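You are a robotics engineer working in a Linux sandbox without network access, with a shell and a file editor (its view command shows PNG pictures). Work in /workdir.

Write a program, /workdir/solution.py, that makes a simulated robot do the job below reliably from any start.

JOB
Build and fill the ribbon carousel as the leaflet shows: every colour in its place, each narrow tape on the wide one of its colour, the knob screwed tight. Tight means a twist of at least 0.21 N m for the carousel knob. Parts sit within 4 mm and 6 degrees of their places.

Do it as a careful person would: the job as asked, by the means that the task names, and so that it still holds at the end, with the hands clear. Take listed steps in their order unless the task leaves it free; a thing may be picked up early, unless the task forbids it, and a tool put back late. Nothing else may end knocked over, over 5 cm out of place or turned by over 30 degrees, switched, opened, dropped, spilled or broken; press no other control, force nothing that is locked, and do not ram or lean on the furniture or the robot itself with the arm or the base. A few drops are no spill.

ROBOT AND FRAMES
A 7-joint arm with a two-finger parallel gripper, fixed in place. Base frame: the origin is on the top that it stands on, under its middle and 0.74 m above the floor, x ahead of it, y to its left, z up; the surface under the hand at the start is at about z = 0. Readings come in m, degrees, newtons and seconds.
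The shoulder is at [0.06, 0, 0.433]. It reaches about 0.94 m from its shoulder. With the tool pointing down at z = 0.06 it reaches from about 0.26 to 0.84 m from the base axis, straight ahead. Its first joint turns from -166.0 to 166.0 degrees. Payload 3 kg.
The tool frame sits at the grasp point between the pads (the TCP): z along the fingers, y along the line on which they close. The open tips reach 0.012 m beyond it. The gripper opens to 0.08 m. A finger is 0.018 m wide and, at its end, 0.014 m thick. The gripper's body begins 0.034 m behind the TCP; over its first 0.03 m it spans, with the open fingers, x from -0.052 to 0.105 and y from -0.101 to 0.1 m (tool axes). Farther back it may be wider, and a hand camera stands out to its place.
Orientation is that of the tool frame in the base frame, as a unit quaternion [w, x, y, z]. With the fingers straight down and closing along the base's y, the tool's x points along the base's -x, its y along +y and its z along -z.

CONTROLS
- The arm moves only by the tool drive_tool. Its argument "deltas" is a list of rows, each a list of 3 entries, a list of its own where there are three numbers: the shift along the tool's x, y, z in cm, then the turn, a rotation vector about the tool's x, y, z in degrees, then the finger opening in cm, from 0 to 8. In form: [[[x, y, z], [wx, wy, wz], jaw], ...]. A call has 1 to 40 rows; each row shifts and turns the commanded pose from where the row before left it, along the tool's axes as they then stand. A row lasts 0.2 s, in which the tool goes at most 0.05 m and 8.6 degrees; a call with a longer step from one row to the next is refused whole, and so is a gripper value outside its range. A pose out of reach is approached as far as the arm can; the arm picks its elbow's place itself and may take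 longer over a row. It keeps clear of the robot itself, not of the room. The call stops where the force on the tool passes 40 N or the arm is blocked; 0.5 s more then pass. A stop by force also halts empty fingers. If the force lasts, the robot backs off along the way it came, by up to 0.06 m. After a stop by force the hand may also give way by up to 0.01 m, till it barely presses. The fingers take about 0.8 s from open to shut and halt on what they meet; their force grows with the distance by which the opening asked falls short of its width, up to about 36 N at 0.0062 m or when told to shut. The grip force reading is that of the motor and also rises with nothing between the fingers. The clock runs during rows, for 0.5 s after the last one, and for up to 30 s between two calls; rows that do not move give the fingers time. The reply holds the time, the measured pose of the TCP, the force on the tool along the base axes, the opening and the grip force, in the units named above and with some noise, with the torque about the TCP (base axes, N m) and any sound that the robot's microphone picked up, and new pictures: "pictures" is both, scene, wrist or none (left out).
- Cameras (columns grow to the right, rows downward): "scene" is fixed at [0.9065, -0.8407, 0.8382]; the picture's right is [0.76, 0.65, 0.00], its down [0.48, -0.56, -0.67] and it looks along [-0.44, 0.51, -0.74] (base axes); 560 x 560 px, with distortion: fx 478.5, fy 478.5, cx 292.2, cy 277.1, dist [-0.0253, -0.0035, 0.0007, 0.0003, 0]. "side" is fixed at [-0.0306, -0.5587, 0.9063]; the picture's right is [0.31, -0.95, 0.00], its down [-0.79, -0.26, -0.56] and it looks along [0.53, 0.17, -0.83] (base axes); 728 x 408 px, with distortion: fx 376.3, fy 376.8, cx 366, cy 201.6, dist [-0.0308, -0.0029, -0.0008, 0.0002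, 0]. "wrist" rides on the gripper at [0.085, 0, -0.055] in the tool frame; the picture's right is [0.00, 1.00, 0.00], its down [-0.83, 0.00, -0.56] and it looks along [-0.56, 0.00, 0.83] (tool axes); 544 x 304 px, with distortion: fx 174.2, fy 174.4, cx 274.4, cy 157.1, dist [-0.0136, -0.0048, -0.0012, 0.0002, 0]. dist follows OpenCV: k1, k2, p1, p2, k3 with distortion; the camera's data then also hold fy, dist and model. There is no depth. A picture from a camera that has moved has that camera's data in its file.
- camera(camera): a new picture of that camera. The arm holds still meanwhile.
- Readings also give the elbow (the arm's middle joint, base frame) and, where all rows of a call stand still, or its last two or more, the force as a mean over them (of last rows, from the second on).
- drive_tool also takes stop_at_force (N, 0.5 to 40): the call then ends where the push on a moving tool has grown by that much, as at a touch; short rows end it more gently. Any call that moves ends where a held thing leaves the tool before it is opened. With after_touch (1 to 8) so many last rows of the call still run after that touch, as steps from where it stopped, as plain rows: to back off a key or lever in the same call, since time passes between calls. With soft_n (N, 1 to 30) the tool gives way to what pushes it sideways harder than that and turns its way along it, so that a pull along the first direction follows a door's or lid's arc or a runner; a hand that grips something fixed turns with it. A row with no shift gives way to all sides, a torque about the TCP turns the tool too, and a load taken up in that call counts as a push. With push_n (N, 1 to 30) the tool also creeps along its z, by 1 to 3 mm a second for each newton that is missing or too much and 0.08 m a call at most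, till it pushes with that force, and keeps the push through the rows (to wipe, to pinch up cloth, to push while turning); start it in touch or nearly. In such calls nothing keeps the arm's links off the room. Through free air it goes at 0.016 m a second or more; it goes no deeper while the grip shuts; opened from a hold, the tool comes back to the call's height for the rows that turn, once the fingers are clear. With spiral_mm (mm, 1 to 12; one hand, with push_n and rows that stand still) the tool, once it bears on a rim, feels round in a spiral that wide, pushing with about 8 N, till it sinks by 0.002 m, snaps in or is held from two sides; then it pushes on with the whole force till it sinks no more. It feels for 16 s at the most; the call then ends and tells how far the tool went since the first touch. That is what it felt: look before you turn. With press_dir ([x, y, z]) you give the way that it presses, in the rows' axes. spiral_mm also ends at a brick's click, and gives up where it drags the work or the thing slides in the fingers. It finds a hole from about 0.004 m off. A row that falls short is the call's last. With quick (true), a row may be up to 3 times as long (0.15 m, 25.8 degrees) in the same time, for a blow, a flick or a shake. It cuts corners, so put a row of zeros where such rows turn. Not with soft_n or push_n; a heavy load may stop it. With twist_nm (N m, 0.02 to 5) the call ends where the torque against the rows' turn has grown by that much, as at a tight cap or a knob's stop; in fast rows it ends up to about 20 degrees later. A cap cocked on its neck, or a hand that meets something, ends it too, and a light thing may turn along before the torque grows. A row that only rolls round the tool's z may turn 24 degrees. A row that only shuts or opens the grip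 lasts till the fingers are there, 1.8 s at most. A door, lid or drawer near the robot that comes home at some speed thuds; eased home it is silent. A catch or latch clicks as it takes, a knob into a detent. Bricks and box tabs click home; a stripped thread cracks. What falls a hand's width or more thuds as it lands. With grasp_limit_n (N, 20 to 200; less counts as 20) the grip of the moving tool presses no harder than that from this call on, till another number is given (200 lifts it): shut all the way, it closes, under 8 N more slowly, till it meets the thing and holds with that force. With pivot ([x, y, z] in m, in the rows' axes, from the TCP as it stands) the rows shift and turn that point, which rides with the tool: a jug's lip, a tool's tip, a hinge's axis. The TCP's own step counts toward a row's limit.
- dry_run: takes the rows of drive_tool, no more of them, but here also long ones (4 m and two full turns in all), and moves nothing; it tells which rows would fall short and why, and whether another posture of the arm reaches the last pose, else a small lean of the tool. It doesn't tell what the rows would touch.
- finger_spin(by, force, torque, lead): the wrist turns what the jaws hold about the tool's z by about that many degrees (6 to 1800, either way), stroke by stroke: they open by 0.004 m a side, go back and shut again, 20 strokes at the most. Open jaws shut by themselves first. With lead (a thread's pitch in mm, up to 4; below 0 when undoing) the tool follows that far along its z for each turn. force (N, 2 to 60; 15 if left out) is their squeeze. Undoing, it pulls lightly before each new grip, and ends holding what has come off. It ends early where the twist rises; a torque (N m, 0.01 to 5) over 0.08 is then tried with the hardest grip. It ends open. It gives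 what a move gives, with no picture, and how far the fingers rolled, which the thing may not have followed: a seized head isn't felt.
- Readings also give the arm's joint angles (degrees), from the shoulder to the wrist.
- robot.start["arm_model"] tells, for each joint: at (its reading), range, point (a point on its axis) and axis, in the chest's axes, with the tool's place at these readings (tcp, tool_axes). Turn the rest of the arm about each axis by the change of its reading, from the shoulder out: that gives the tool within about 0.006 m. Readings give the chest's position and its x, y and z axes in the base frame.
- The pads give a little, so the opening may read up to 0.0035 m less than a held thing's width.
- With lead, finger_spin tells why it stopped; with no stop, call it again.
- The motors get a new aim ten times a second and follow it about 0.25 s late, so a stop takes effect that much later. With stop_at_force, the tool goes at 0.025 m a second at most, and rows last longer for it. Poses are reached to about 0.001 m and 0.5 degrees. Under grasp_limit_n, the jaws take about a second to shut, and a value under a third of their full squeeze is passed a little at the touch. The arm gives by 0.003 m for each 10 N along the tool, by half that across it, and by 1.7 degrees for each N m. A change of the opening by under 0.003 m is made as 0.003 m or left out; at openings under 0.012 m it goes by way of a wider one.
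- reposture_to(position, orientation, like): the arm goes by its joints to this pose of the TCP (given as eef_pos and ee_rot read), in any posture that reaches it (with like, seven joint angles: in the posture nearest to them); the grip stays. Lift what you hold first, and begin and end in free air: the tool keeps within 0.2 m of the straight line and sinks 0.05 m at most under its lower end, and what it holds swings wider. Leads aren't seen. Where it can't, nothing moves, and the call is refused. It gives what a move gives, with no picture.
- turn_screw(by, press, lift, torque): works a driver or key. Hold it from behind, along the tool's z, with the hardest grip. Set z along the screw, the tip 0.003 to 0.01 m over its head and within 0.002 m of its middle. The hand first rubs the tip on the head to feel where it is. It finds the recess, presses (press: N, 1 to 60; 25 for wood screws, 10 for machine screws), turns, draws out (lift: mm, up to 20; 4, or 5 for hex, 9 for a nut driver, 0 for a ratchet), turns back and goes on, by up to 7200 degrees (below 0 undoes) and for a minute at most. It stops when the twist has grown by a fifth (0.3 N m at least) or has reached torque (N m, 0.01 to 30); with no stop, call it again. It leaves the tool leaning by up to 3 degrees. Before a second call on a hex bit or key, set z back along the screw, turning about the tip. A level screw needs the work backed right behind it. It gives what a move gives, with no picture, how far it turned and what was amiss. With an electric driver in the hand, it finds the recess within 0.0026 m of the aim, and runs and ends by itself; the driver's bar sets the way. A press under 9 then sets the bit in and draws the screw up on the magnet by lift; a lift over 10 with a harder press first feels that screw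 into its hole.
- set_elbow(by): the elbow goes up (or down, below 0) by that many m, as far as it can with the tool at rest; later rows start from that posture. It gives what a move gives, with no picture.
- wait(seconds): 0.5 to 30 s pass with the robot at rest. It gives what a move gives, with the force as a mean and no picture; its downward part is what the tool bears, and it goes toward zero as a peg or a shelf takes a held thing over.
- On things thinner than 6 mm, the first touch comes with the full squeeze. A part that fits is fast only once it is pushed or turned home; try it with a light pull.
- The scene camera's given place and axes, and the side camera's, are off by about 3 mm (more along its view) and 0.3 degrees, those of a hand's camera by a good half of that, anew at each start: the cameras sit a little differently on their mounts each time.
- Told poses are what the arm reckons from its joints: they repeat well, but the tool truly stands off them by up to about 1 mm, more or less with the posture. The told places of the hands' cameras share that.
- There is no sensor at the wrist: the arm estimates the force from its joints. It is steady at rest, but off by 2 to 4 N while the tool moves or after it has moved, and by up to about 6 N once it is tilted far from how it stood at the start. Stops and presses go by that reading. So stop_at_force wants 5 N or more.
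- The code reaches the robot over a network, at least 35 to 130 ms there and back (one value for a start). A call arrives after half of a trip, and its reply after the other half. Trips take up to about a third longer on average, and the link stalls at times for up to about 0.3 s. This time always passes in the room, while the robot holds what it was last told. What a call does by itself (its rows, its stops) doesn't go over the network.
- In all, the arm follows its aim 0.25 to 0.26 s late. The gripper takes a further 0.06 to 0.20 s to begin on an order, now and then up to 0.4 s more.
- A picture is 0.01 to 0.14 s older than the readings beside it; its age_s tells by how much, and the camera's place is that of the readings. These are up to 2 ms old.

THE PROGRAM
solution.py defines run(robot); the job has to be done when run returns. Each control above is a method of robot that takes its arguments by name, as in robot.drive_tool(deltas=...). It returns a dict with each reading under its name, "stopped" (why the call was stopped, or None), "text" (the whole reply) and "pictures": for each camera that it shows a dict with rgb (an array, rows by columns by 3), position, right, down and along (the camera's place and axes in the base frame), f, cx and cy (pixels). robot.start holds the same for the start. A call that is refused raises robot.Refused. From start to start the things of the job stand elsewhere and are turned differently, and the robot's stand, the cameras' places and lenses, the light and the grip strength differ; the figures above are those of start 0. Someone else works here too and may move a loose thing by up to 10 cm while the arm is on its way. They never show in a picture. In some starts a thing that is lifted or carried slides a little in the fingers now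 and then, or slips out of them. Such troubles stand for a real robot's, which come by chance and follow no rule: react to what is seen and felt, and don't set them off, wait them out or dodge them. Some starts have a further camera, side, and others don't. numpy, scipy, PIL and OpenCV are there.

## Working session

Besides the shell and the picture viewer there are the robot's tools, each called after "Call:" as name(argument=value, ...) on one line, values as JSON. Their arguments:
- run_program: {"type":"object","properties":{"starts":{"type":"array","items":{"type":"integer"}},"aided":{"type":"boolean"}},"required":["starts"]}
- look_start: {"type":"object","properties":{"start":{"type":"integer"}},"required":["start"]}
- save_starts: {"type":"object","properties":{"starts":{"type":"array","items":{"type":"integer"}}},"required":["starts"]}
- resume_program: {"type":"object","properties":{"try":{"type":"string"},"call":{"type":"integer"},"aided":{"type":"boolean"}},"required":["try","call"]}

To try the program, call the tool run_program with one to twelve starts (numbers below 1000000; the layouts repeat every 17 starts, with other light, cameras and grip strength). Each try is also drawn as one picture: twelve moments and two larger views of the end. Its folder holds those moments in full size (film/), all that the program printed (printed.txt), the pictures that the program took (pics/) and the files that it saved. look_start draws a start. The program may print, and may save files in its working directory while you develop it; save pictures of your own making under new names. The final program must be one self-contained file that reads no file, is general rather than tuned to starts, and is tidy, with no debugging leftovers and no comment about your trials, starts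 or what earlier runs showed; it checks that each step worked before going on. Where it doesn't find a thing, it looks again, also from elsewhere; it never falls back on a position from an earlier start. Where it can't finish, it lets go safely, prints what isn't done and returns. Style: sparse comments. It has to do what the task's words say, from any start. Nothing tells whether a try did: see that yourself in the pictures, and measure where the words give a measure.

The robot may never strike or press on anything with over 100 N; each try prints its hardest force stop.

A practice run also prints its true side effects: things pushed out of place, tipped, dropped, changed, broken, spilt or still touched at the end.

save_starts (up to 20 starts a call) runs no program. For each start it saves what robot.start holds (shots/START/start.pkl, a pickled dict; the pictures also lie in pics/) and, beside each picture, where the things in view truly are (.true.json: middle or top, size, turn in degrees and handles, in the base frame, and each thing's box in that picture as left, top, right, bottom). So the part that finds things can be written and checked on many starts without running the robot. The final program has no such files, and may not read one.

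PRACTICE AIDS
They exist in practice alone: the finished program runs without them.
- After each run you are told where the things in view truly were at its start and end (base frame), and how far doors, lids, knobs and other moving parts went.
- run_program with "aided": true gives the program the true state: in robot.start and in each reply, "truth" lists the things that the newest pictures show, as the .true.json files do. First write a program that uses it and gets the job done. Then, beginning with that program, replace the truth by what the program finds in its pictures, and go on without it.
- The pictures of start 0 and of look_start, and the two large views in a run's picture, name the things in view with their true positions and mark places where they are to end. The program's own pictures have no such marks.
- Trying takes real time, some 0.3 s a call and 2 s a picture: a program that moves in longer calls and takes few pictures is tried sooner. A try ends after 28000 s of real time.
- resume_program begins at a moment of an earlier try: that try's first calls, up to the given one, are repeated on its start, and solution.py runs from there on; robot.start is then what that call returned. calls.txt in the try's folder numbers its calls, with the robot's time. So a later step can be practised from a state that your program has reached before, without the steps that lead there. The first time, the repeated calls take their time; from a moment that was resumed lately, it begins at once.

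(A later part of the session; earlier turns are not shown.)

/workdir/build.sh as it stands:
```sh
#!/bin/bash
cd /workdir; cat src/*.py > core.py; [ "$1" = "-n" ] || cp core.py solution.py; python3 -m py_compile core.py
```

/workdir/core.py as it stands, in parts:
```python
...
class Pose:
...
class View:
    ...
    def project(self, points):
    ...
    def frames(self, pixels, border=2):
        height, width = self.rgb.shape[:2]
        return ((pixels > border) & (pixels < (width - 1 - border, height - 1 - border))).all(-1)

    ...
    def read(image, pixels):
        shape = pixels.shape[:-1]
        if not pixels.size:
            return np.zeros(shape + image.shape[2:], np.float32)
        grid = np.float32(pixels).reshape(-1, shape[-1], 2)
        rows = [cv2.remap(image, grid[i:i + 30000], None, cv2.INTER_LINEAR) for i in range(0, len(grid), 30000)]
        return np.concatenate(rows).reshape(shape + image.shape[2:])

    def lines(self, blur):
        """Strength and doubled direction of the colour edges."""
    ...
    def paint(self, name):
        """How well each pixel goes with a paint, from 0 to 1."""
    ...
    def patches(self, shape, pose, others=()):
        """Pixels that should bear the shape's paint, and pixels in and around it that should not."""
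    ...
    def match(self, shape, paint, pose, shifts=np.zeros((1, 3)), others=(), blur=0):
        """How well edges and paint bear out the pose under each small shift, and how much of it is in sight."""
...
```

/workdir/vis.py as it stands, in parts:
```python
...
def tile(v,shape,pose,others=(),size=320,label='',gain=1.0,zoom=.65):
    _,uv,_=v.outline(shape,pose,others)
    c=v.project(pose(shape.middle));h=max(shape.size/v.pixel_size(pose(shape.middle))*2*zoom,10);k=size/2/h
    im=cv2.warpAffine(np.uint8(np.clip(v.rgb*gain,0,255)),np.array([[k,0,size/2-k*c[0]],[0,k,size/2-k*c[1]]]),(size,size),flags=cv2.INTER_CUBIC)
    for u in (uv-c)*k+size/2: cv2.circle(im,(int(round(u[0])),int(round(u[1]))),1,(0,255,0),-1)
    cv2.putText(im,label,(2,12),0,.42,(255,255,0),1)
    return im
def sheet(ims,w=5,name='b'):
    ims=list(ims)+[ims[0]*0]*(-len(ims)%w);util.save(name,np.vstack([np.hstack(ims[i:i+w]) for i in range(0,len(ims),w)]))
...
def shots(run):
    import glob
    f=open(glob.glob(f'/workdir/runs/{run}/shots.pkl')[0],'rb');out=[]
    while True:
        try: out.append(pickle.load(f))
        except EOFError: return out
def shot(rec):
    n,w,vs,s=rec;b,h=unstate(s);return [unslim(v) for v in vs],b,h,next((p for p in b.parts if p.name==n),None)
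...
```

```bash
cd /workdir && cat vis.py t11.py t8.py mark.py; echo ------; grep -n "narrow green" -A14 runs/025_start22/log.txt | head -80; echo; head -30 runs/025_start22/log.txt | cut -c1-200
```

```text
from core import *
import pickle, util
def L(n,run): return pickle.load(open(f'/workdir/runs/{run}/shot_{n}.pkl','rb'))
def V(n,run,op=.08):
    p=L(n,run); return View(p,Hand(Pose(p['tcp'],p['R']),op))
def tile(v,shape,pose,others=(),size=320,label='',gain=1.0,zoom=.65):
    _,uv,_=v.outline(shape,pose,others)
    c=v.project(pose(shape.middle));h=max(shape.size/v.pixel_size(pose(shape.middle))*2*zoom,10);k=size/2/h
    im=cv2.warpAffine(np.uint8(np.clip(v.rgb*gain,0,255)),np.array([[k,0,size/2-k*c[0]],[0,k,size/2-k*c[1]]]),(size,size),flags=cv2.INTER_CUBIC)
    for u in (uv-c)*k+size/2: cv2.circle(im,(int(round(u[0])),int(round(u[1]))),1,(0,255,0),-1)
    cv2.putText(im,label,(2,12),0,.42,(255,255,0),1)
    return im
def sheet(ims,w=5,name='b'):
    ims=list(ims)+[ims[0]*0]*(-len(ims)%w);util.save(name,np.vstack([np.hstack(ims[i:i+w]) for i in range(0,len(ims),w)]))
def draw(v,things,col=(0,255,0),k=1):
    im=cv2.resize(np.uint8(np.clip(v.rgb*v.gain,0,255)),None,fx=k,fy=k,interpolation=cv2.INTER_CUBIC)
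    for sh,po in things:
        for u in v.outline(sh,po,(),4)[1]: cv2.circle(im,(int(round((u[0]+.5)*k-.5)),int(round((u[1]+.5)*k-.5))),0,col,-1)
    return im
def unslim(d):
    R=d['told'][1]
    v=View(dict(rgb=d['rgb'],right=R[:,0],down=R[:,1],along=R[:,2],position=d['told'][0],f=d['f'][0],fy=d['f'][1],cx=d['centre'][0],cy=d['centre'][1],dist=d['dist']),d['hand'] and Hand(Pose(*d['hand'][:2]),d['hand'][2]))
    v.camera=Pose(*d['camera']);v.gain=d['gain'];return v
def unstate(s):
    b=Bench();P=lambda t:t and Pose(*t)
    b.base,b.mat,b.leaflet,b.rack=(P(s[k]) for k in ('base','mat','leaflet','rack'))
    for p,(po,m,r) in zip(b.parts,s['parts']): p.pose,p.mounted,p.racked=P(po),m,r
    return b,s['held'] and Held(b.parts[s['held'][0]],P(s['held'][1]))
def shots(run):
    import glob
    f=open(glob.glob(f'/workdir/runs/{run}/shots.pkl')[0],'rb');out=[]
    while True:
        try: out.append(pickle.load(f))
        except EOFError: return out
def shot(rec):
    n,w,vs,s=rec;b,h=unstate(s);return [unslim(v) for v in vs],b,h,next((p for p in b.parts if p.name==n),None)
def show(recs,w=3,k=1,name='b'):
    ims=[]
    for rec in recs:
        vs,b,h,p=shot(rec)
        for v in vs:
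            th=b.things(h and h.part)+([(h.part.shape,v.hand.pose@h.pose)] if h else [])
            im=draw(v,th,k=k);cv2.putText(im,rec[0]+' '+rec[1],(3,14),0,.5,(255,255,0),1);ims.append(im)
    sheet(ims,w,name)
# re-run lost-part searches on recorded look-arounds
from vis import *
import core,sys,time
core.debug=lambda *a: None
ims=[]
for run in sys.argv[1:]:
    r=shots(run)
    for i,rec in enumerate(r):
        if rec[1]!='survey' or len(rec[2])>3 or i==0: continue
        vs,b,h,p=shot(rec)
        if p is None:
            p=next(q for q in b.parts if not (q.pose or q.mounted))
        near=rec[3].get('last'); near=vs[0].hand.pose.p if near is None else near
        t=time.time(); vv=[v.besides(b.things()) for v in vs]
        f=sorted(b.sightings(p.shape,p.paint,vv,8 if p.shape in (SLEEVE,KNOB) else 3,near,True),key=lambda x:-x[0])
        if not f: print(run,i,p.name,'none'); continue
        po=f[0][1]; m=po(p.shape.middle)
        nxt=next((s for s,q in f if np.linalg.norm(q(p.shape.middle)-m)>.025),0)
        tr=rec[3].get('truth'); d=min(((round(np.linalg.norm(np.array(x['centre'])-m)*1000),x['name'][:12],x.get('tilt')) for x in tr),default=None) if tr else None
        print(run,i,p.name,f'{f[0][0]:.2f} next {nxt:.2f}',m.round(3),round(angle(po.axis,Z)),d,f'{time.time()-t:.0f}s')
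        v=min([v for v in vs if v.frames(v.project(m),5)] or vs,key=lambda v:np.linalg.norm(v.camera.p-m))
        ims.append(tile(v,p.shape,po,size=180,label=f'{run[9:]} {i} {f[0][0]:.2f}',zoom=1.1,gain=1.2))
sheet(ims,7)
from vis import *
import core,mark,time,sys
core.debug=lambda *a: None
class FA: pass
def setup(run,tag,k=0):
    m=mark.marks(run); s=[x for x in m if x['tag']==tag][k]; b,_=unstate(s['state'])
    a=FA(); a.chain=Chain(m[0]['start']); a.pose=a.aim=Pose(*s['aim']); a.joints=a.chain.solve(a.pose); a.jaw=a.opening=s['jaw']
    return b,a,Planner(b,a),next(p for p in b.parts if p.name==tag)
if __name__=='__main__':
  for run,tag in (('019_start0','sleeve'),('019_start10','wide green tape')):
    b,a,pl,p=setup(run,tag)
    for i in range(3):
        t=time.time(); plan=pl.grasp(p)
        if not plan: print('none'); break
        h=in_hand(p,plan.tool); m=pl.berth(h,b.seat(p),p.entry); pk=pl.parking(h)
        print(tag,round(plan.cost,1),plan.tool.axis.round(2),round(bearing(plan.tool.R[:,0])),plan.joints.round(),round(pl.arm_room(plan.joints),3),'held',(h.pose.p*1000).round(),'mount',m and round(m.cost,1),'park',pk and round(pk.cost,1),round(time.time()-t,1))
        pl.shunned.append(plan.ready)
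# mark.py RUN TAG [k]: writes resume.pkl, prints call number
import sys,pickle,glob
def marks(run):
    f=open(glob.glob(f'/workdir/runs/{run}/marks.pkl')[0],'rb');out=[]
    while True:
        try: out.append(pickle.load(f))
        except EOFError: return out
if __name__=='__main__':
    m=marks(sys.argv[1]); sel=[x for x in m if x['tag']==sys.argv[2]][int(sys.argv[3]) if len(sys.argv)>3 else 0]
    sel['start']=m[0]['start']; pickle.dump(sel,open('/workdir/resume.pkl','wb')); print(sel['tag'],'call',sel['calls'])
------
8:stock narrow green tape [0.5, 0.3, 0.2] 0.0
9-  rack 0.651 None
10-stock knob [0.59, 0.2, 0.18] 0.594
11-route 1 [[0.132, -0.498, 0.169]] [-82.0, 21.0, 0.0, 136.0, 0.0, 23.0, 8.0]
12-route 1 [[0.312, -0.497, 0.169]] [-63.0, 27.0, 0.0, 125.0, 0.0, 28.0, 27.0]
13-route 1 [[0.492, -0.496, 0.169]] [-49.0, 40.0, 0.0, 102.0, 0.0, 39.0, 41.0]
14-route 1 [[0.672, -0.495, 0.169]] [-39.0, 66.0, 0.0, 52.0, 0.0, 62.0, 51.0]
15-route 1 [[0.716, -0.41, 0.169]] [-32.0, 61.0, 0.0, 61.0, 0.0, 58.0, 58.0]
16-route 1 [[0.768, -0.29, 0.169]] [-22.0, 59.0, 0.0, 65.0, 0.0, 56.0, 67.0]
17-route 1 [[0.671, -0.325, 0.169]] [-28.0, 45.0, 0.0, 92.0, 0.0, 43.0, 62.0]
18-route 2 [[0.57, -0.328, 0.195], [0.459, -0.302, 0.169]] [-37.0, 21.0, 0.0, 137.0, 0.0, 23.0, 53.0]
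19-route 2 [[0.384, -0.323, 0.194], [0.311, -0.327, 0.169]] [-52.0, 12.0, 0.0, 153.0, 0.0, 15.0, 37.0]
20-route 1 [[0.131, -0.328, 0.169]] [-78.0, 4.0, 0.0, 167.0, 0.0, 9.0, 12.0]
21:stock narrow green tape [0.43, 0.14, 0.03] 0.43
22-== dowel 1 call 34 t 56.4
23- grasp dowel 1 1.643 [0.0, 0.0, -1.0] 130.0
24-route 1 [[0.391, -0.48, 0.122]] [-55.0, 36.0, 0.0, 118.0, 0.0, 26.0, -5.0]
25-  rack 0.599 [-0.84, 1.06, 0.26]
26- grasp dowel 1 1.581 [0.0, 0.0, -1.0] 130.0
27-  rack 0.584 [0.6, -0.27, -0.01]
28-  force 27.8
29-  closed 0.009 0.01 [-0.3, 0.0, 37.9]
30- berth 0.975 40.016
31-route 2 [[0.522, -0.324, 0.148], [0.522, -0.324, 0.088]] [-35.0, 39.0, 0.0, 120.0, 0.0, 21.0, 105.0]
32-  held 0.737 [-0.06, 0.02, -0.01] [-0.01, -0.04, -0.0]
33-  base 0.766 [-0.61, -0.67, 0.0] 0.033
34-  gap [0.8009, 0.4214, 0.0092] 0.0
35-  gap [0.8009, 0.4214, 0.0092] 0.0
--
314:== narrow green tape call 350 t 573.2
315: grasp narrow green tape 6.55 [0.42, -0.0, -0.91] -179.988
316-route 2 [[0.497, -0.286, 0.156], [0.817, -0.266, 0.096]] [-24.0, 67.0, 6.0, 71.0, 11.0, 19.0, -33.0]
317:  spot narrow green tape 0.321 [1.11, -0.74, -0.03] [0.8526, -0.2672, 0.0081] 0.042
318:stock narrow green tape [0.15] 0.154
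319-route 1 [[0.814, -0.254, 0.145]] [-19.0, 73.0, 0.0, 44.0, 0.0, 64.0, -10.0]
320-route 1 [[0.814, -0.254, 0.145]] [-19.0, 73.0, 0.0, 44.0, 0.0, 64.0, 100.0]
321-route 1 [[0.814, -0.254, 0.145]] [-19.0, 73.0, 0.0, 44.0, 0.0, 64.0, -150.0]
322:stock narrow green tape [0.39] 0.394
323-route 1 [[0.252, -0.457, 0.229]] [-67.0, 11.0, 0.0, 138.0, 0.0, 30.0, -158.0]
324-route 1 [[0.492, -0.456, 0.229]] [-47.0, 29.0, 0.0, 110.0, 0.0, 41.0, -137.0]
325-route 1 [[0.699, -0.433, 0.229]] [-34.0, 55.0, 0.0, 63.0, 0.0, 62.0, -124.0]
326:stock narrow green tape [0.39, 0.04, 0.0] 0.393
327: grasp narrow green tape 8.13 [0.45, 0.01, -0.89] -179.12
328-route 1 [[0.814, -0.267, 0.092]] [-25.0, 67.0, 8.0, 73.0, 13.0, 16.0, -36.0]
329:  spot narrow green tape 0.336 [0.27, -0.09, -0.1] [0.8458, -0.2669, 0.0065] 19.22
330:stock narrow green tape [0.09] 0.09
331-route 1 [[0.81, -0.254, 0.145]] [-19.0, 71.0, 0.0, 47.0, 0.0, 62.0, -10.0]
332-route 1 [[0.81, -0.254, 0.145]] [-19.0, 71.0, 0.0, 47.0, 0.0, 62.0, 100.0]
333-route 1 [[0.81, -0.254, 0.145]] [-19.0, 71.0, 0.0, 47.0, 0.0, 62.0, -150.0]
334:stock narrow green tape [0.22] 0.221
335-route 1 [[0.252, -0.457, 0.229]] [-67.0, 11.0, 0.0, 138.0, 0.0, 30.0, -158.0]
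336-route 1 [[0.492, -0.456, 0.229]] [-47.0, 29.0, 0.0, 110.0, 0.0, 41.0, -137.0]
337-route 1 [[0.699, -0.433, 0.229]] [-34.0, 55.0, 0.0, 63.0, 0.0, 62.0, -124.0]
338:stock narrow green tape [0.22, 0.01] 0.221
339-route 1 [[0.132, -0.498, 0.169]] [-82.0, 21.0, 0.0, 136.0, 0.0, 23.0, 8.0]
340-route 1 [[0.312, -0.497, 0.169]] [-63.0, 27.0, 0.0, 125.0, 0.0, 28.0, 27.0]
341-route 1 [[0.492, -0.496, 0.169]] [-49.0, 40.0, 0.0, 102.0, 0.0, 39.0, 41.0]
342-route 1 [[0.672, -0.495, 0.169]] [-39.0, 66.0, 0.0, 52.0, 0.0, 62.0, 51.0]
343-route 1 [[0.716, -0.41, 0.169]] [-32.0, 61.0, 0.0, 61.0, 0.0, 58.0, 58.0]
344-route 1 [[0.768, -0.29, 0.169]] [-22.0, 59.0, 0.0, 65.0, 0.0, 56.0, 67.0]
345-route 1 [[0.671, -0.325, 0.169]] [-28.0, 45.0, 0.0, 92.0, 0.0, 43.0, 62.0]
346-route 1 [[0.523, -0.35, 0.169]] [-37.0, 30.0, 0.0, 120.0, 0.0, 30.0, 53.0]
347-route 1 [[0.311, -0.327, 0.169]] [-52.0, 12.0, 0.0, 153.0, 0.0, 15.0, 37.0]
348-route 1 [[0.131, -0.328, 0.169]] [-78.0, 4.0, 0.0, 167.0, 0.0, 9.0, 12.0]
349:stock narrow green tape [0.22] 0.221
350:TROUBLE the narrow green tape is not to be seen [0.1315, -0.3278, 0.1688] 0.058
351:== narrow green tape call 402 t 663.6
352-route 1 [[0.81, -0.254, 0.145]] [-19.0, 71.0, 0.0, 47.0, 0.0, 62.0, -10.0]
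353-route 1 [[0.81, -0.254, 0.145]] [-19.0, 71.0, 0.0, 47.0, 0.0, 62.0, 100.0]
354-route 1 [[0.81, -0.254, 0.145]] [-19.0, 71.0, 0.0, 47.0, 0.0, 62.0, -150.0]
355:stock narrow green tape [0.22] 0.218
356-route 1 [[0.252, -0.457, 0.229]] [-67.0, 11.0, 0.0, 138.0, 0.0, 30.0, -158.0]
357-route 1 [[0.492, -0.456, 0.229]] [-47.0, 29.0, 0.0, 110.0, 0.0, 41.0, -137.0]
358-route 1 [[0.699, -0.433, 0.229]] [-34.0, 55.0, 0.0, 63.0, 0.0, 62.0, -124.0]
359:stock narrow green tape [0.22, 0.01] 0.218
360-route 1 [[0.132, -0.498, 0.169]] [-82.0, 21.0, 0.0, 136.0, 0.0, 23.0, 8.0]
361-route 1 [[0.312, -0.497, 0.169]] [-63.0, 27.0, 0.0, 125.0, 0.0, 28.0, 27.0]
362-route 1 [[0.492, -0.496, 0.169]] [-49.0, 40.0, 0.0, 102.0, 0.0, 39.0, 41.0]
363-route 1 [[0.672, -0.495, 0.169]] [-39.0, 66.0, 0.0, 52.0, 0.0, 62.0, 51.0]
364-route 1 [[0.716, -0.41, 0.169]] [-32.0, 61.0, 0.0, 61.0, 0.0, 58.0, 58.0]

route 1 [[0.453, -0.317, 0.199]] [-39.0, 17.0, 0.0, 136.0, 0.0, 27.0, 70.0]
route 1 [[0.459, -0.326, 0.199]] [-39.0, 18.0, 0.0, 134.0, 0.0, 28.0, -30.0]
route 1 [[0.461, -0.325, 0.199]] [-39.0, 18.0, 0.0, 134.0, 0.0, 28.0, -150.0]
calibrated [-0.82, -0.73, -0.85] [0.02, 0.14, 0.09] [0.4594, -0.3245, 0.009] [6.69, -7.64, -0.0] [0.71, 0.67, 0.68] [0.9, 0.99, 1.12]
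route 1 [[0.252, -0.457, 0.229]] [-67.0, 11.0, 0.0, 138.0, 0.0, 30.0, -158.0]
route 1 [[0.492, -0.456, 0.229]] [-47.0, 29.0, 0.0, 110.0, 0.0, 41.0, -137.0]
route 1 [[0.699, -0.433, 0.229]] [-34.0, 55.0, 0.0, 63.0, 0.0, 62.0, -124.0]
stock narrow green tape [0.5, 0.3, 0.2] 0.0
  rack 0.651 None
stock knob [0.59, 0.2, 0.18] 0.594
route 1 [[0.132, -0.498, 0.169]] [-82.0, 21.0, 0.0, 136.0, 0.0, 23.0, 8.0]
route 1 [[0.312, -0.497, 0.169]] [-63.0, 27.0, 0.0, 125.0, 0.0, 28.0, 27.0]
route 1 [[0.492, -0.496, 0.169]] [-49.0, 40.0, 0.0, 102.0, 0.0, 39.0, 41.0]
route 1 [[0.672, -0.495, 0.169]] [-39.0, 66.0, 0.0, 52.0, 0.0, 62.0, 51.0]
route 1 [[0.716, -0.41, 0.169]] [-32.0, 61.0, 0.0, 61.0, 0.0, 58.0, 58.0]
route 1 [[0.768, -0.29, 0.169]] [-22.0, 59.0, 0.0, 65.0, 0.0, 56.0, 67.0]
route 1 [[0.671, -0.325, 0.169]] [-28.0, 45.0, 0.0, 92.0, 0.0, 43.0, 62.0]
route 2 [[0.57, -0.328, 0.195], [0.459, -0.302, 0.169]] [-37.0, 21.0, 0.0, 137.0, 0.0, 23.0, 53.0]
route 2 [[0.384, -0.323, 0.194], [0.311, -0.327, 0.169]] [-52.0, 12.0, 0.0, 153.0, 0.0, 15.0, 37.0]
route 1 [[0.131, -0.328, 0.169]] [-78.0, 4.0, 0.0, 167.0, 0.0, 9.0, 12.0]
stock narrow green tape [0.43, 0.14, 0.03] 0.43
== dowel 1 call 34 t 56.4
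 grasp dowel 1 1.643 [0.0, 0.0, -1.0] 130.0
route 1 [[0.391, -0.48, 0.122]] [-55.0, 36.0, 0.0, 118.0, 0.0, 26.0, -5.0]
  rack 0.599 [-0.84, 1.06, 0.26]
 grasp dowel 1 1.581 [0.0, 0.0, -1.0] 130.0
  rack 0.584 [0.6, -0.27, -0.01]
  force 27.8
  closed 0.009 0.01 [-0.3, 0.0, 37.9]
 berth 0.975 40.016
```

```bash
cd /workdir && head -30 runs/025_start24/log.txt | cut -c1-200; grep -n "== sleeve" -A60 runs/025_start24/log.txt | cut -c1-200; ls runs/025_start24 runs/025_start24/film
```

```text
route 1 [[0.47, 0.1, 0.199]] [14.0, 7.0, 0.0, 152.0, 0.0, 21.0, 70.0]
route 1 [[0.484, 0.098, 0.199]] [13.0, 9.0, 0.0, 150.0, 0.0, 22.0, -31.0]
route 1 [[0.482, 0.099, 0.199]] [13.0, 9.0, 0.0, 150.0, 0.0, 21.0, -151.0]
calibrated [-1.21, -0.5, -0.43] [-0.05, 0.05, -0.09] [0.4831, 0.0975, 0.009] [13.36, -2.53, -0.0] [0.71, 0.69, 0.68] [0.91, 0.99, 1.12]
route 1 [[0.392, -0.164, 0.229]] [-26.0, -5.0, 0.0, 162.0, 0.0, 24.0, -160.0]
route 1 [[0.564, 0.004, 0.229]] [0.0, 12.0, 0.0, 137.0, 0.0, 31.0, -134.0]
route 1 [[0.736, 0.171, 0.229]] [14.0, 40.0, 0.0, 91.0, 0.0, 49.0, -120.0]
stock deck [0.59, 0.15, 0.1] 0.595
  rack 0.649 None
stock knob [0.48, 0.33, 0.14] 0.48
== dowel 1 call 12 t 17.6
 grasp dowel 1 1.219 [0.0, 0.0, -1.0] -80.0
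route 1 [[0.545, -0.06, 0.122]] [-7.0, 27.0, 0.0, 137.0, 0.0, 16.0, -107.0]
  rack 0.567 [0.64, -0.5163, 0.3466]
 grasp dowel 1 1.152 [0.0, 0.0, -1.0] -80.0
  rack 0.535 [-0.5273, -0.2799, 0.3777]
  force 40.8
  closed 0.009 0.01 [-0.07, 0.0, 37.6]
 berth 0.834 5.246
route 2 [[0.527, 0.142, 0.113], [0.527, 0.142, 0.088]] [17.0, 33.0, 0.0, 135.0, 0.0, 12.0, -168.0]
  held 0.663 [0.6206, 0.4595, 0.2867] [0.02, -0.11, -0.0]
  base 0.701 [-0.26, -0.55, 0.0] -0.145
  gap [1.08, -0.19, 0.81] 0.0
  gap [1.08, -0.19, 0.81] 0.0
  base 0.703 [0.02, 0.32, 0.0] 0.016
  after 0.598 [0.03, 0.33, -0.19] 0.054
== dowel 2 call 28 t 53.4
 grasp dowel 2 1.903 [0.0, 0.0, -1.0] -10.0
route 1 [[0.577, -0.029, 0.122]] [-3.0, 30.0, 0.0, 132.0, 0.0, 19.0, -173.0]
  rack 0.583 [0.3037, 0.3139, 0.2545]
389:== sleeve call 415 t 710.7
390- grasp sleeve 0.724 [-0.0, 0.0, -1.0] 110.0
391-route 1 [[0.748, 0.343, 0.108]] [26.0, 67.0, 0.0, 59.0, 0.0, 53.0, 96.0]
392-  spot sleeve 0.788 [0.27, -0.56, -0.02] [0.748, 0.342, 0.0087] 0.039
393- grasp sleeve 0.703 [0.0, 0.0, -1.0] 110.0
394-  spot sleeve 0.717 [0.01, -0.41, 0.02] [0.748, 0.3416, 0.0087] 0.088
395-  force 40.5
396-  closed 0.02 0.022 [-0.12, -0.0, 23.98]
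397-DROP sleeve 0.067 25 [0.7134, 0.3096, 0.1826]
398-  force 31.3
399-TROUBLE the sleeve left the fingers [0.6981, 0.296, 0.1851] 0.0
400:== sleeve call 429 t 729.5
401-route 1 [[0.699, 0.293, 0.145]] [25.0, 49.0, 0.0, 88.0, 0.0, 43.0, -10.0]
402-route 1 [[0.699, 0.293, 0.145]] [25.0, 49.0, 0.0, 88.0, 0.0, 43.0, 100.0]
403-route 1 [[0.699, 0.293, 0.145]] [25.0, 49.0, 0.0, 88.0, 0.0, 43.0, -150.0]
404- grasp sleeve 6.96 [-0.28, 0.62, -0.73] 114.234
405-route 2 [[0.723, 0.254, 0.121], [0.75, 0.212, 0.08]] [-0.0, 73.0, 14.0, 58.0, 30.0, 68.0, 56.0]
406-  spot sleeve 0.822 [-1.01, 0.79, 0.18] [0.7294, 0.2569, 0.019] 91.735
407- grasp sleeve 6.821 [-0.27, 0.63, -0.73] 112.837
408-  spot sleeve 0.852 [0.97, -0.2, 0.65] [0.7304, 0.2567, 0.0196] 91.738
409-  force 40.7
410-  closed 0.02 0.022 [16.47, -0.0, 26.37]
411- berth 0.552 -44.007
412-route 2 [[0.745, 0.219, 0.109], [0.489, 0.093, 0.194]] [-11.0, 24.0, 12.0, 126.0, 28.0, 67.0, -154.0]
413-  held 0.32 [0.729, 0.0887, 0.0187] [-0.0, -0.0, 0.0]
414-  base 0.573 [-0.14, -0.08, 0.0] -0.001
415-  gap [-0.41, -0.35, 35.38] 0.0
416-  spiral stopped in row 2: it sank and bears again, or is held from two sides; the commanded pose is now the measured one
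417-  gap [-0.61, -0.65, 1.58] 0.0
418-  base 0.516 [-0.14, 0.27, 0.0] 0.143
419-  after 0.422 [-0.5733, -0.521, 0.696] 0.106
420-route 2 [[0.579, 0.095, 0.172], [0.522, 0.107, 0.155]] [13.0, 20.0, 0.0, 141.0, 0.0, 18.0, -10.0]
421-route 1 [[0.483, 0.098, 0.195]] [13.0, 9.0, 0.0, 150.0, 0.0, 21.0, 100.0]
422-route 1 [[0.483, 0.098, 0.195]] [13.0, 9.0, 0.0, 150.0, 0.0, 21.0, -150.0]
423-  after 0.537 [-0.02, -1.02, 0.49] 0.296
424-== knob call 459 t 798.0
425- grasp knob 0.119 [0.0, -0.0, -1.0] -100.0
426-route 1 [[0.426, -0.224, 0.108]] [-31.0, 25.0, 0.0, 147.0, 0.0, 8.0, -111.0]
427-  spot knob 0.301 [-0.95, -0.53, -0.13] [0.4251, -0.2246, 0.0086] 0.018
428-stock knob [0.17, 0.06, 0.05] 0.169
429-route 1 [[0.426, -0.224, 0.145]] [-31.0, 18.0, 0.0, 149.0, 0.0, 13.0, -10.0]
430-route 1 [[0.426, -0.224, 0.145]] [-31.0, 18.0, 0.0, 149.0, 0.0, 13.0, 100.0]
431-route 1 [[0.426, -0.224, 0.145]] [-31.0, 18.0, 0.0, 149.0, 0.0, 13.0, -150.0]
432-stock knob [0.23, 0.12, 0.08] 0.232
433-route 1 [[0.392, -0.164, 0.229]] [-26.0, -5.0, 0.0, 162.0, 0.0, 24.0, -160.0]
434-route 1 [[0.564, 0.004, 0.229]] [0.0, 12.0, 0.0, 137.0, 0.0, 31.0, -134.0]
435-route 1 [[0.736, 0.171, 0.229]] [14.0, 40.0, 0.0, 91.0, 0.0, 49.0, -120.0]
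436-stock knob [0.23, 0.12, 0.11] 0.232
437-route 1 [[0.334, -0.276, 0.169]] [-45.0, 9.0, 0.0, 157.0, 0.0, 13.0, 1.0]
438-route 1 [[0.463, -0.15, 0.169]] [-20.0, 14.0, 0.0, 150.0, 0.0, 16.0, 25.0]
439-route 1 [[0.592, -0.025, 0.169]] [-3.0, 24.0, 0.0, 130.0, 0.0, 25.0, 43.0]
440-route 1 [[0.721, 0.101, 0.169]] [9.0, 41.0, 0.0, 99.0, 0.0, 40.0, 54.0]
441-route 1 [[0.812, 0.215, 0.169]] [16.0, 64.0, 0.0, 56.0, 0.0, 60.0, 62.0]
442-route 1 [[0.732, 0.348, 0.169]] [27.0, 57.0, 0.0, 69.0, 0.0, 54.0, 73.0]
443-route 1 [[0.603, 0.222, 0.169]] [22.0, 30.0, 0.0, 119.0, 0.0, 31.0, 68.0]
444-route 1 [[0.474, 0.097, 0.209]] [13.0, 6.0, 0.0, 152.0, 0.0, 23.0, 59.0]
445-route 1 [[0.384, -0.032, 0.169]] [-6.0, 3.0, 0.0, 168.0, 0.0, 8.0, 40.0]
446-route 1 [[0.28, -0.217, 0.169]] [-45.0, 2.0, 0.0, 171.0, 0.0, 7.0, 1.0]
447-stock knob [0.23, 0.13, 0.12] 0.232
448-TROUBLE the knob is not to be seen [0.2797, -0.2161, 0.1695] 0.045
449-== knob call 496 t 873.3
450-route 1 [[0.426, -0.224, 0.145]] [-31.0, 18.0, 0.0, 149.0, 0.0, 13.0, -10.0]
451-route 1 [[0.426, -0.224, 0.145]] [-31.0, 18.0, 0.0, 149.0, 0.0, 13.0, 100.0]
452-route 1 [[0.426, -0.224, 0.145]] [-31.0, 18.0, 0.0, 149.0, 0.0, 13.0, -150.0]
453-stock knob [0.23, 0.1, 0.08] 0.228
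454-route 1 [[0.392, -0.164, 0.229]] [-26.0, -5.0, 0.0, 162.0, 0.0, 24.0, -160.0]
455-route 1 [[0.564, 0.004, 0.229]] [0.0, 12.0, 0.0, 137.0, 0.0, 31.0, -134.0]
456-route 1 [[0.736, 0.171, 0.229]] [14.0, 40.0, 0.0, 91.0, 0.0, 49.0, -120.0]
457-stock knob [0.23, 0.15, 0.12] 0.228
458-route 1 [[0.334, -0.276, 0.169]] [-45.0, 9.0, 0.0, 157.0, 0.0, 13.0, 1.0]
459-route 1 [[0.463, -0.15, 0.169]] [-20.0, 14.0, 0.0, 150.0, 0.0, 16.0, 25.0]
460-route 1 [[0.592, -0.025, 0.169]] [-3.0, 24.0, 0.0, 130.0, 0.0, 25.0, 43.0]
runs/025_start24:
calls.txt
film
film.png
log.txt
marks.pkl
pics
printed.txt
shots.pkl
solution.py

runs/025_start24/film:
00_0s.png
01_69s.png
02_106s.png
03_168s.png
04_235s.png
05_367s.png
06_507s.png
07_743s.png
08_872s.png
09_1088s.png
10_1277s.png
11_1537s.png
```

```bash
cd /workdir && cat > t14.py <<'EOF'
# t14.py RUN NAME: crops of all shots of a part, at the believed place
from vis import *
import core,sys
core.debug=lambda *a: None
r=shots(sys.argv[1]); name=sys.argv[2]; ims=[]; pose=None
for i,rec in enumerate(r):
    if rec[0]!=name: continue
    vs,b,h,p=shot(rec)
    pose=p.pose or pose
    for v in vs[-3:] if len(vs)<=3 else []:
        if len(ims)<int(sys.argv[3]) and v.frames(v.project(pose(p.shape.middle)),0):
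            im=tile(v,p.shape,pose,size=260,label=f'{i} {rec[1]}',zoom=1.1)
            ims.append(im)
sheet(ims,5)
EOF
./build.sh && python3 t14.py 025_start22 "narrow green tape" 10 && cp view/b.png view/c.png && python3 t14.py 025_start24 knob 5; ls view
```

```text
P.pkl
a.png
all0.png
all1.png
all2.png
b.png
c.png
leaf0.png
ortho.png
```

View /workdir/view/c.png

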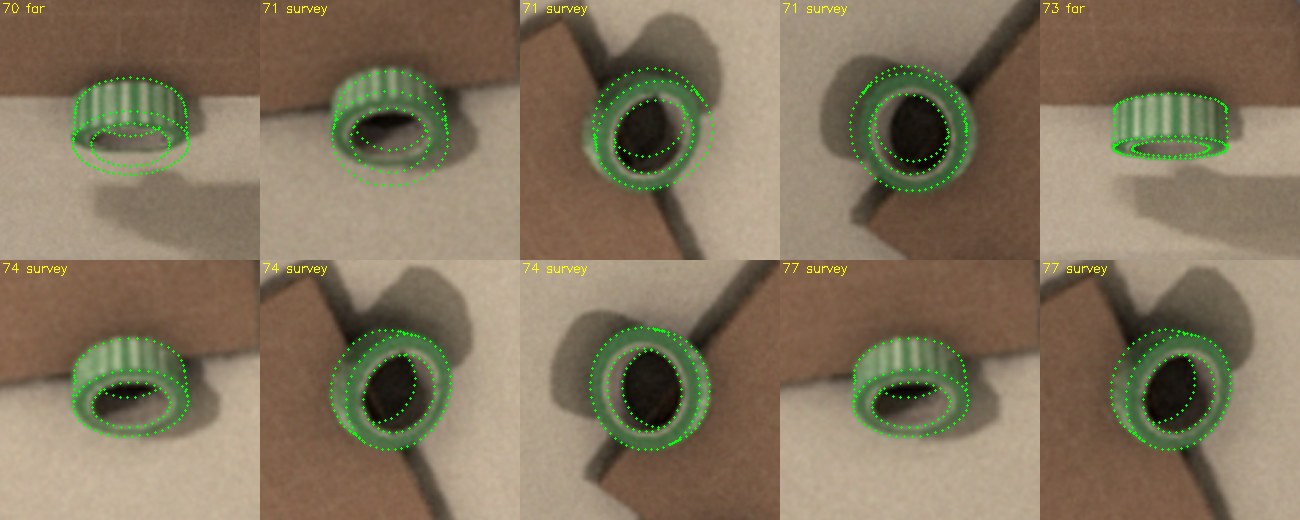

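View /workdir/view/b.png

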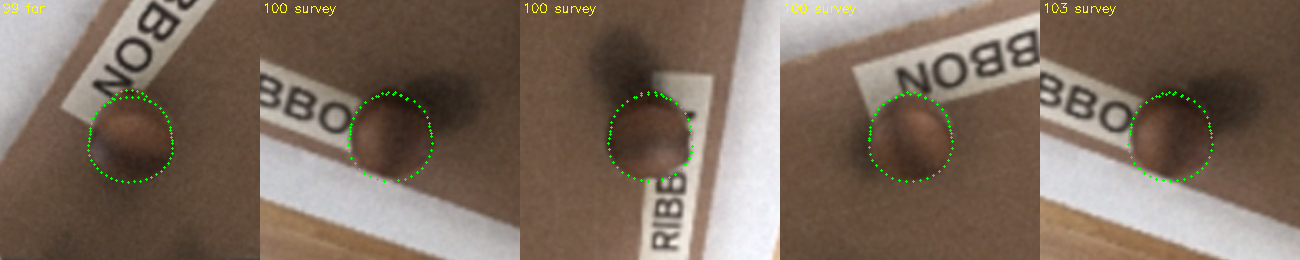

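```bash
cd /workdir && cat > scores.py <<'EOF'
import re,glob,sys,collections
import numpy as np
for d in sorted(sum((glob.glob(f'runs/{p}*/log.txt') for p in sys.argv[1:]),[])):
    s=collections.defaultdict(list); cur=None
    for l in open(d):
        m=re.match(r'== (.*) call',l)
        if m: cur=m[1]; kind=cur.split()[0] if cur.split()[0] in('dowel','wide','narrow') else cur.split()[-1]
        m=re.match(r'  spot (.*?) ([-\d.]+) \[',l)
        if m and m[1]==cur: s[kind].append(float(m[2]))
        m=re.match(r'  (rack|base|after|held) ([-\d.]+) ',l)
        if m: s[m[1]].append(float(m[2]))
    print(d.split('/')[1].ljust(12),' '.join(f'{k} {min(s[k]):.2f}/{np.median(s[k]):.2f}' for k in ('rack','spool','deck','wide','narrow','sleeve','knob','base','after') if s[k]))
EOF
python3 scores.py 021 022 023 024 025
```

```text
021_start10  rack 0.58/0.60 spool 0.78/0.89 deck 0.66/0.66 wide 0.66/0.80 narrow 0.74/0.79 sleeve 0.44/0.48 knob 0.57/0.59 base 0.15/0.60 after 0.56/0.71
021_start11  rack 0.50/0.54 spool 0.74/0.88 deck 0.64/0.65 wide 0.73/0.82 narrow 0.69/0.84 sleeve 0.85/0.86 knob 0.61/0.61 base 0.14/0.62 after 0.49/0.73
021_start12  rack 0.60/0.69 spool 0.87/0.89 deck 0.67/0.69 wide 0.84/0.87 narrow 0.62/0.78 sleeve 0.42/0.49 knob 0.60/0.62 base 0.15/0.61 after 0.54/0.77
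021_start6   rack 0.57/0.64 spool 0.86/0.89 deck 0.67/0.67 wide 0.85/0.86 narrow 0.55/0.75 sleeve 0.44/0.48 knob 0.64/0.66 base 0.16/0.62 after 0.47/0.76
021_start8   rack 0.50/0.54 spool 0.81/0.88 deck 0.61/0.63 wide 0.52/0.74 narrow 0.68/0.74 sleeve 0.34/0.38 knob 0.58/0.60 base 0.13/0.60 after 0.50/0.75
022_start1   rack 0.56/0.62 base 0.69/0.72 after 0.62/0.67
022_start13  rack 0.41/0.50 base 0.65/0.69 after 0.41/0.49
022_start16  rack 0.55/0.60 base 0.61/0.66 after 0.37/0.54
022_start3   rack 0.56/0.61 base 0.64/0.77 after 0.65/0.71
023_start18  rack 0.59/0.63 spool 0.87/0.91 deck 0.67/0.70 wide 0.85/0.88 narrow 0.75/0.83 sleeve 0.47/0.65 knob 0.48/0.62 base 0.18/0.63 after 0.66/0.76
023_start19  rack 0.65/0.73 spool 0.72/0.91 deck 0.72/0.74 wide 0.69/0.83 narrow 0.67/0.85 sleeve 0.52/0.58 knob 0.72/0.79 base 0.14/0.64 after 0.52/0.80
023_start30  rack 0.54/0.61 base 0.63/0.67 after 0.15/0.73
023_start32  rack 0.40/0.44 spool 0.83/0.89 deck 0.51/0.54 wide 0.80/0.88 narrow 0.67/0.77 sleeve 0.52/0.59 knob 0.45/0.50 base 0.16/0.64 after 0.54/0.74
023_start33  rack 0.52/0.57 spool 0.66/0.85 deck 0.69/0.69 wide 0.67/0.80 base 0.10/0.66 after 0.44/0.73
024_start17  rack 0.56/0.65 spool 0.88/0.91 deck 0.68/0.68 wide 0.79/0.85 narrow 0.47/0.64 sleeve 0.57/0.66 knob 0.66/0.70 base 0.13/0.59 after 0.29/0.73
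024_start18  rack 0.58/0.64 spool 0.87/0.91 deck 0.66/0.70 wide 0.82/0.89 narrow 0.74/0.83 sleeve 0.08/0.64 knob 0.57/0.66 base 0.14/0.61 after 0.57/0.78
024_start20  rack 0.57/0.61 spool 0.85/0.90 deck 0.53/0.54 wide 0.81/0.89 narrow 0.73/0.85 sleeve 0.84/0.86 knob 0.47/0.52 base 0.14/0.61 after 0.45/0.78
024_start30  rack 0.53/0.69 spool 0.79/0.88 deck 0.67/0.68 wide 0.80/0.86 narrow 0.63/0.75 sleeve 0.46/0.58 knob 0.59/0.60 base 0.16/0.61 after 0.55/0.78
024_start32  rack 0.45/0.52 spool 0.82/0.89 deck 0.42/0.45 wide 0.78/0.88 narrow 0.67/0.75 sleeve 0.50/0.59 knob 0.43/0.45 base 0.13/0.61 after 0.42/0.78
024_start33  rack 0.50/0.56 spool 0.73/0.88 deck 0.64/0.64 wide 0.67/0.86 narrow 0.66/0.81 sleeve 0.58/0.62 knob 0.62/0.68 base 0.10/0.60 after 0.49/0.74
025_start21  rack 0.53/0.62 spool 0.73/0.83 deck 0.69/0.69 wide 0.38/0.45 narrow 0.70/0.77 sleeve 0.66/0.79 knob 0.63/0.65 base 0.49/0.60 after 0.37/0.79
025_start22  rack 0.55/0.61 spool 0.88/0.91 deck 0.63/0.70 wide 0.80/0.84 narrow 0.32/0.78 base 0.51/0.61 after 0.65/0.79
025_start24  rack 0.54/0.58 spool 0.35/0.89 deck 0.63/0.65 wide 0.07/0.86 narrow 0.78/0.81 sleeve 0.72/0.80 knob 0.30/0.30 base 0.51/0.57 after 0.42/0.71
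025_start26  rack 0.50/0.63 spool 0.82/0.90 deck 0.67/0.70 wide 0.48/0.83 narrow 0.68/0.78 sleeve 0.66/0.73 knob 0.57/0.58 base 0.53/0.62 after 0.55/0.75
```

```bash
cd /workdir && cat > t15.py <<'EOF'
from vis import *
import core,sys
core.debug=lambda *a: None
ims=[]
for run,i,j,k in (('025_start22',73,0,73),('025_start22',74,0,73),('025_start22',74,1,73),('025_start24',99,0,99),('025_start24',100,1,99),('025_start24',100,2,99)):
    r=shots(run); vs,b,h,_=shot(r[i]); p=shot(r[k])[3]; v=vs[j]; pose=p.pose
    e=v.match(p.shape,None,pose)[0][0]; s=v.match(p.shape,p.paint,pose)[0][0]
    on,off,_=v.patches(p.shape,pose); pm=v.paint(p.paint)
    hsv=np.dstack(v.maps['hsv'])
    print(run,i,'edge',round(e,2),'all',round(s,2),'on',v.read(pm,on[None]).mean().round(2),'off',v.read(pm,off[None]).mean().round(2),'hsv on',np.percentile(v.read(hsv,on[None])[0],(25,50,75),axis=0).T.round(2).tolist(),'off',np.median(v.read(hsv,off[None])[0],0).round(2),v.gain)
    w=copy.copy(v); w.rgb=np.dstack([pm*255]*3); a=tile(w,p.shape,pose,size=200,zoom=1.1)
    w.rgb=np.dstack([np.linalg.norm(v.lines(0),axis=2)*255]*3); c=tile(w,p.shape,Pose(pose.p,pose.R),size=200,zoom=1.1)
    ims+=[np.vstack([a,c])]
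sheet(ims,6)
EOF
python3 t15.py
```

```text
025_start22 73 edge 0.6 all 0.52 on 0.45 off 0.01 hsv on [[127.98, 134.51, 137.28], [0.18, 0.21, 0.26], [0.47, 0.52, 0.58]] off [49.65  0.06  0.48] [0.9035136 0.9949206 1.1175598]
025_start22 74 edge 0.68 all 0.61 on 0.54 off 0.01 hsv on [[122.35, 129.17, 133.26], [0.19, 0.24, 0.28], [0.45, 0.5, 0.55]] off [50.99  0.09  0.44] [0.9035136 0.9949206 1.1175598]
025_start22 74 edge 0.8 all 0.75 on 0.71 off 0.01 hsv on [[122.02, 128.39, 132.66], [0.24, 0.28, 0.36], [0.4, 0.44, 0.45]] off [43.42  0.16  0.4 ] [0.9035136 0.9949206 1.1175598]
025_start24 99 edge 0.36 all 0.27 on 0.19 off 0.0 hsv on [[18.22, 20.27, 22.06], [0.27, 0.34, 0.37], [0.25, 0.29, 0.32]] off [25.99  0.24  0.32] [0.90847445 0.99176115 1.1150621 ]
025_start24 100 edge 0.47 all 0.34 on 0.24 off 0.01 hsv on [[16.44, 19.23, 22.15], [0.22, 0.32, 0.37], [0.25, 0.3, 0.36]] off [24.63  0.21  0.4 ] [0.90847445 0.99176115 1.1150621 ]
025_start24 100 edge 0.5 all 0.34 on 0.18 off 0.0 hsv on [[16.14, 18.6, 21.25], [0.28, 0.33, 0.36], [0.3, 0.33, 0.37]] off [26.01  0.22  0.36] [0.90847445 0.99176115 1.1150621 ]
```

View /workdir/view/b.png

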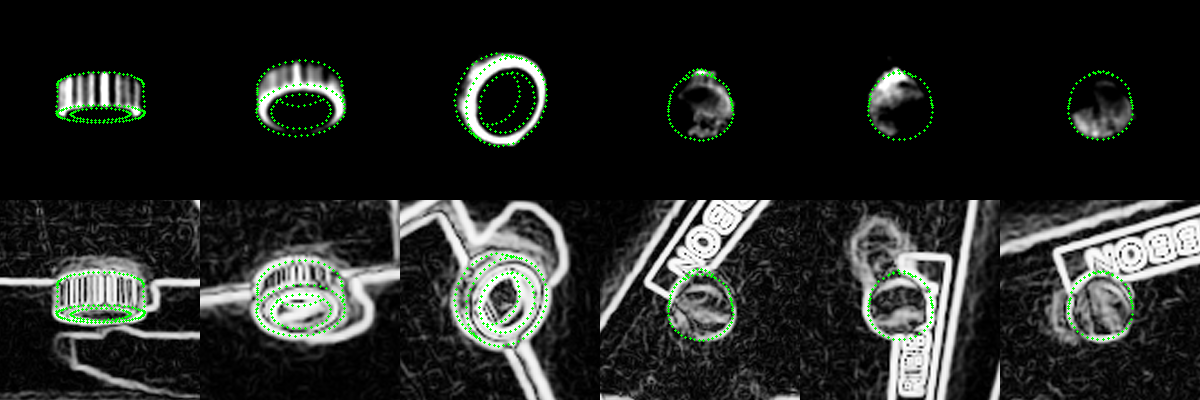

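```bash
cd /workdir && cat > t16.py <<'EOF'
# collects far/near shots of all parts from all runs into /tmp/pool.pkl with the final (near) pose
from vis import *
import core,sys,glob,pickle
core.debug=lambda *a: None
pool=[]
for d in sorted(glob.glob('runs/0*/shots.pkl')):
    run=d.split('/')[1]
    if run<'016': continue
    try: r=shots(run)
    except Exception as e: print(run,e); continue
    for i,rec in enumerate(r):
        if rec[0]=='knob' and rec[1] in('far','near'): pool.append((run,i,rec))
pickle.dump(pool,open('/tmp/knobs.pkl','wb'))
ims=[];seen=set()
for run,i,rec in pool:
    st=run.split('_')[1]
    if st in seen: continue
    seen.add(st)
    vs,b,h,p=shot(rec); v=vs[0]; pose=p.pose
    on,off,_=v.patches(p.shape,pose); pm=v.paint(p.paint); hsv=np.dstack(v.maps['hsv'])
    e=v.match(p.shape,None,pose)[0][0]
    print(run.ljust(12),f'edge {e:.2f} on {v.read(pm,on[None]).mean():.2f} off {v.read(pm,off[None]).mean():.2f}','hsv',np.median(v.read(hsv,on[None])[0],0).round(2),np.median(v.read(hsv,off[None])[0],0).round(2))
    w=copy.copy(v); w.rgb=v.rgb*v.gain; ims.append(tile(w,p.shape,pose,size=130,zoom=1.1,label=st))
sheet(ims,10)
EOF
python3 t16.py
```

```text
019_start4   edge 0.43 on 0.56 off 0.05 hsv [22.53  0.42  0.53] [25.73  0.22  0.7 ]
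019_start9   edge 0.77 on 0.52 off 0.01 hsv [22.09  0.4   0.58] [30.85  0.15  0.73]
020_start0   edge 0.68 on 0.67 off 0.02 hsv [21.46  0.45  0.46] [7.868e+01 2.000e-02 6.400e-01]
021_start10  edge 0.60 on 0.44 off 0.05 hsv [21.48  0.36  0.44] [23.76  0.24  0.57]
021_start11  edge 0.63 on 0.59 off 0.01 hsv [21.44  0.42  0.45] [28.99  0.22  0.63]
021_start12  edge 0.60 on 0.40 off 0.02 hsv [20.39  0.37  0.38] [19.71  0.16  0.51]
021_start6   edge 0.50 on 0.58 off 0.05 hsv [21.74  0.41  0.43] [23.39  0.27  0.53]
021_start8   edge 0.76 on 0.44 off 0.07 hsv [22.2   0.37  0.45] [28.37  0.23  0.69]
023_start18  edge 0.61 on 0.54 off 0.06 hsv [20.53  0.39  0.36] [25.32  0.23  0.57]
023_start19  edge 0.61 on 0.79 off 0.07 hsv [22.37  0.48  0.3 ] [23.28  0.28  0.4 ]
023_start32  edge 0.73 on 0.18 off 0.01 hsv [17.73  0.25  0.31] [2.9716e+02 9.0000e-02 3.8000e-01]
024_start17  edge 0.77 on 0.53 off 0.02 hsv [20.05  0.4   0.47] [29.68  0.09  0.68]
024_start20  edge 0.50 on 0.21 off 0.02 hsv [18.58  0.27  0.4 ] [2.1474e+02 1.4000e-01 5.4000e-01]
024_start30  edge 0.60 on 0.46 off 0.03 hsv [20.99  0.37  0.36] [22.31  0.22  0.54]
024_start33  edge 0.68 on 0.51 off 0.08 hsv [21.39  0.39  0.49] [25.79  0.19  0.58]
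025_start21  edge 0.56 on 0.51 off 0.06 hsv [21.44  0.41  0.47] [24.59  0.22  0.63]
025_start24  edge 0.36 on 0.19 off 0.00 hsv [20.27  0.34  0.29] [25.99  0.24  0.32]
025_start26  edge 0.67 on 0.44 off 0.03 hsv [21.59  0.36  0.37] [25.34  0.21  0.58]
```

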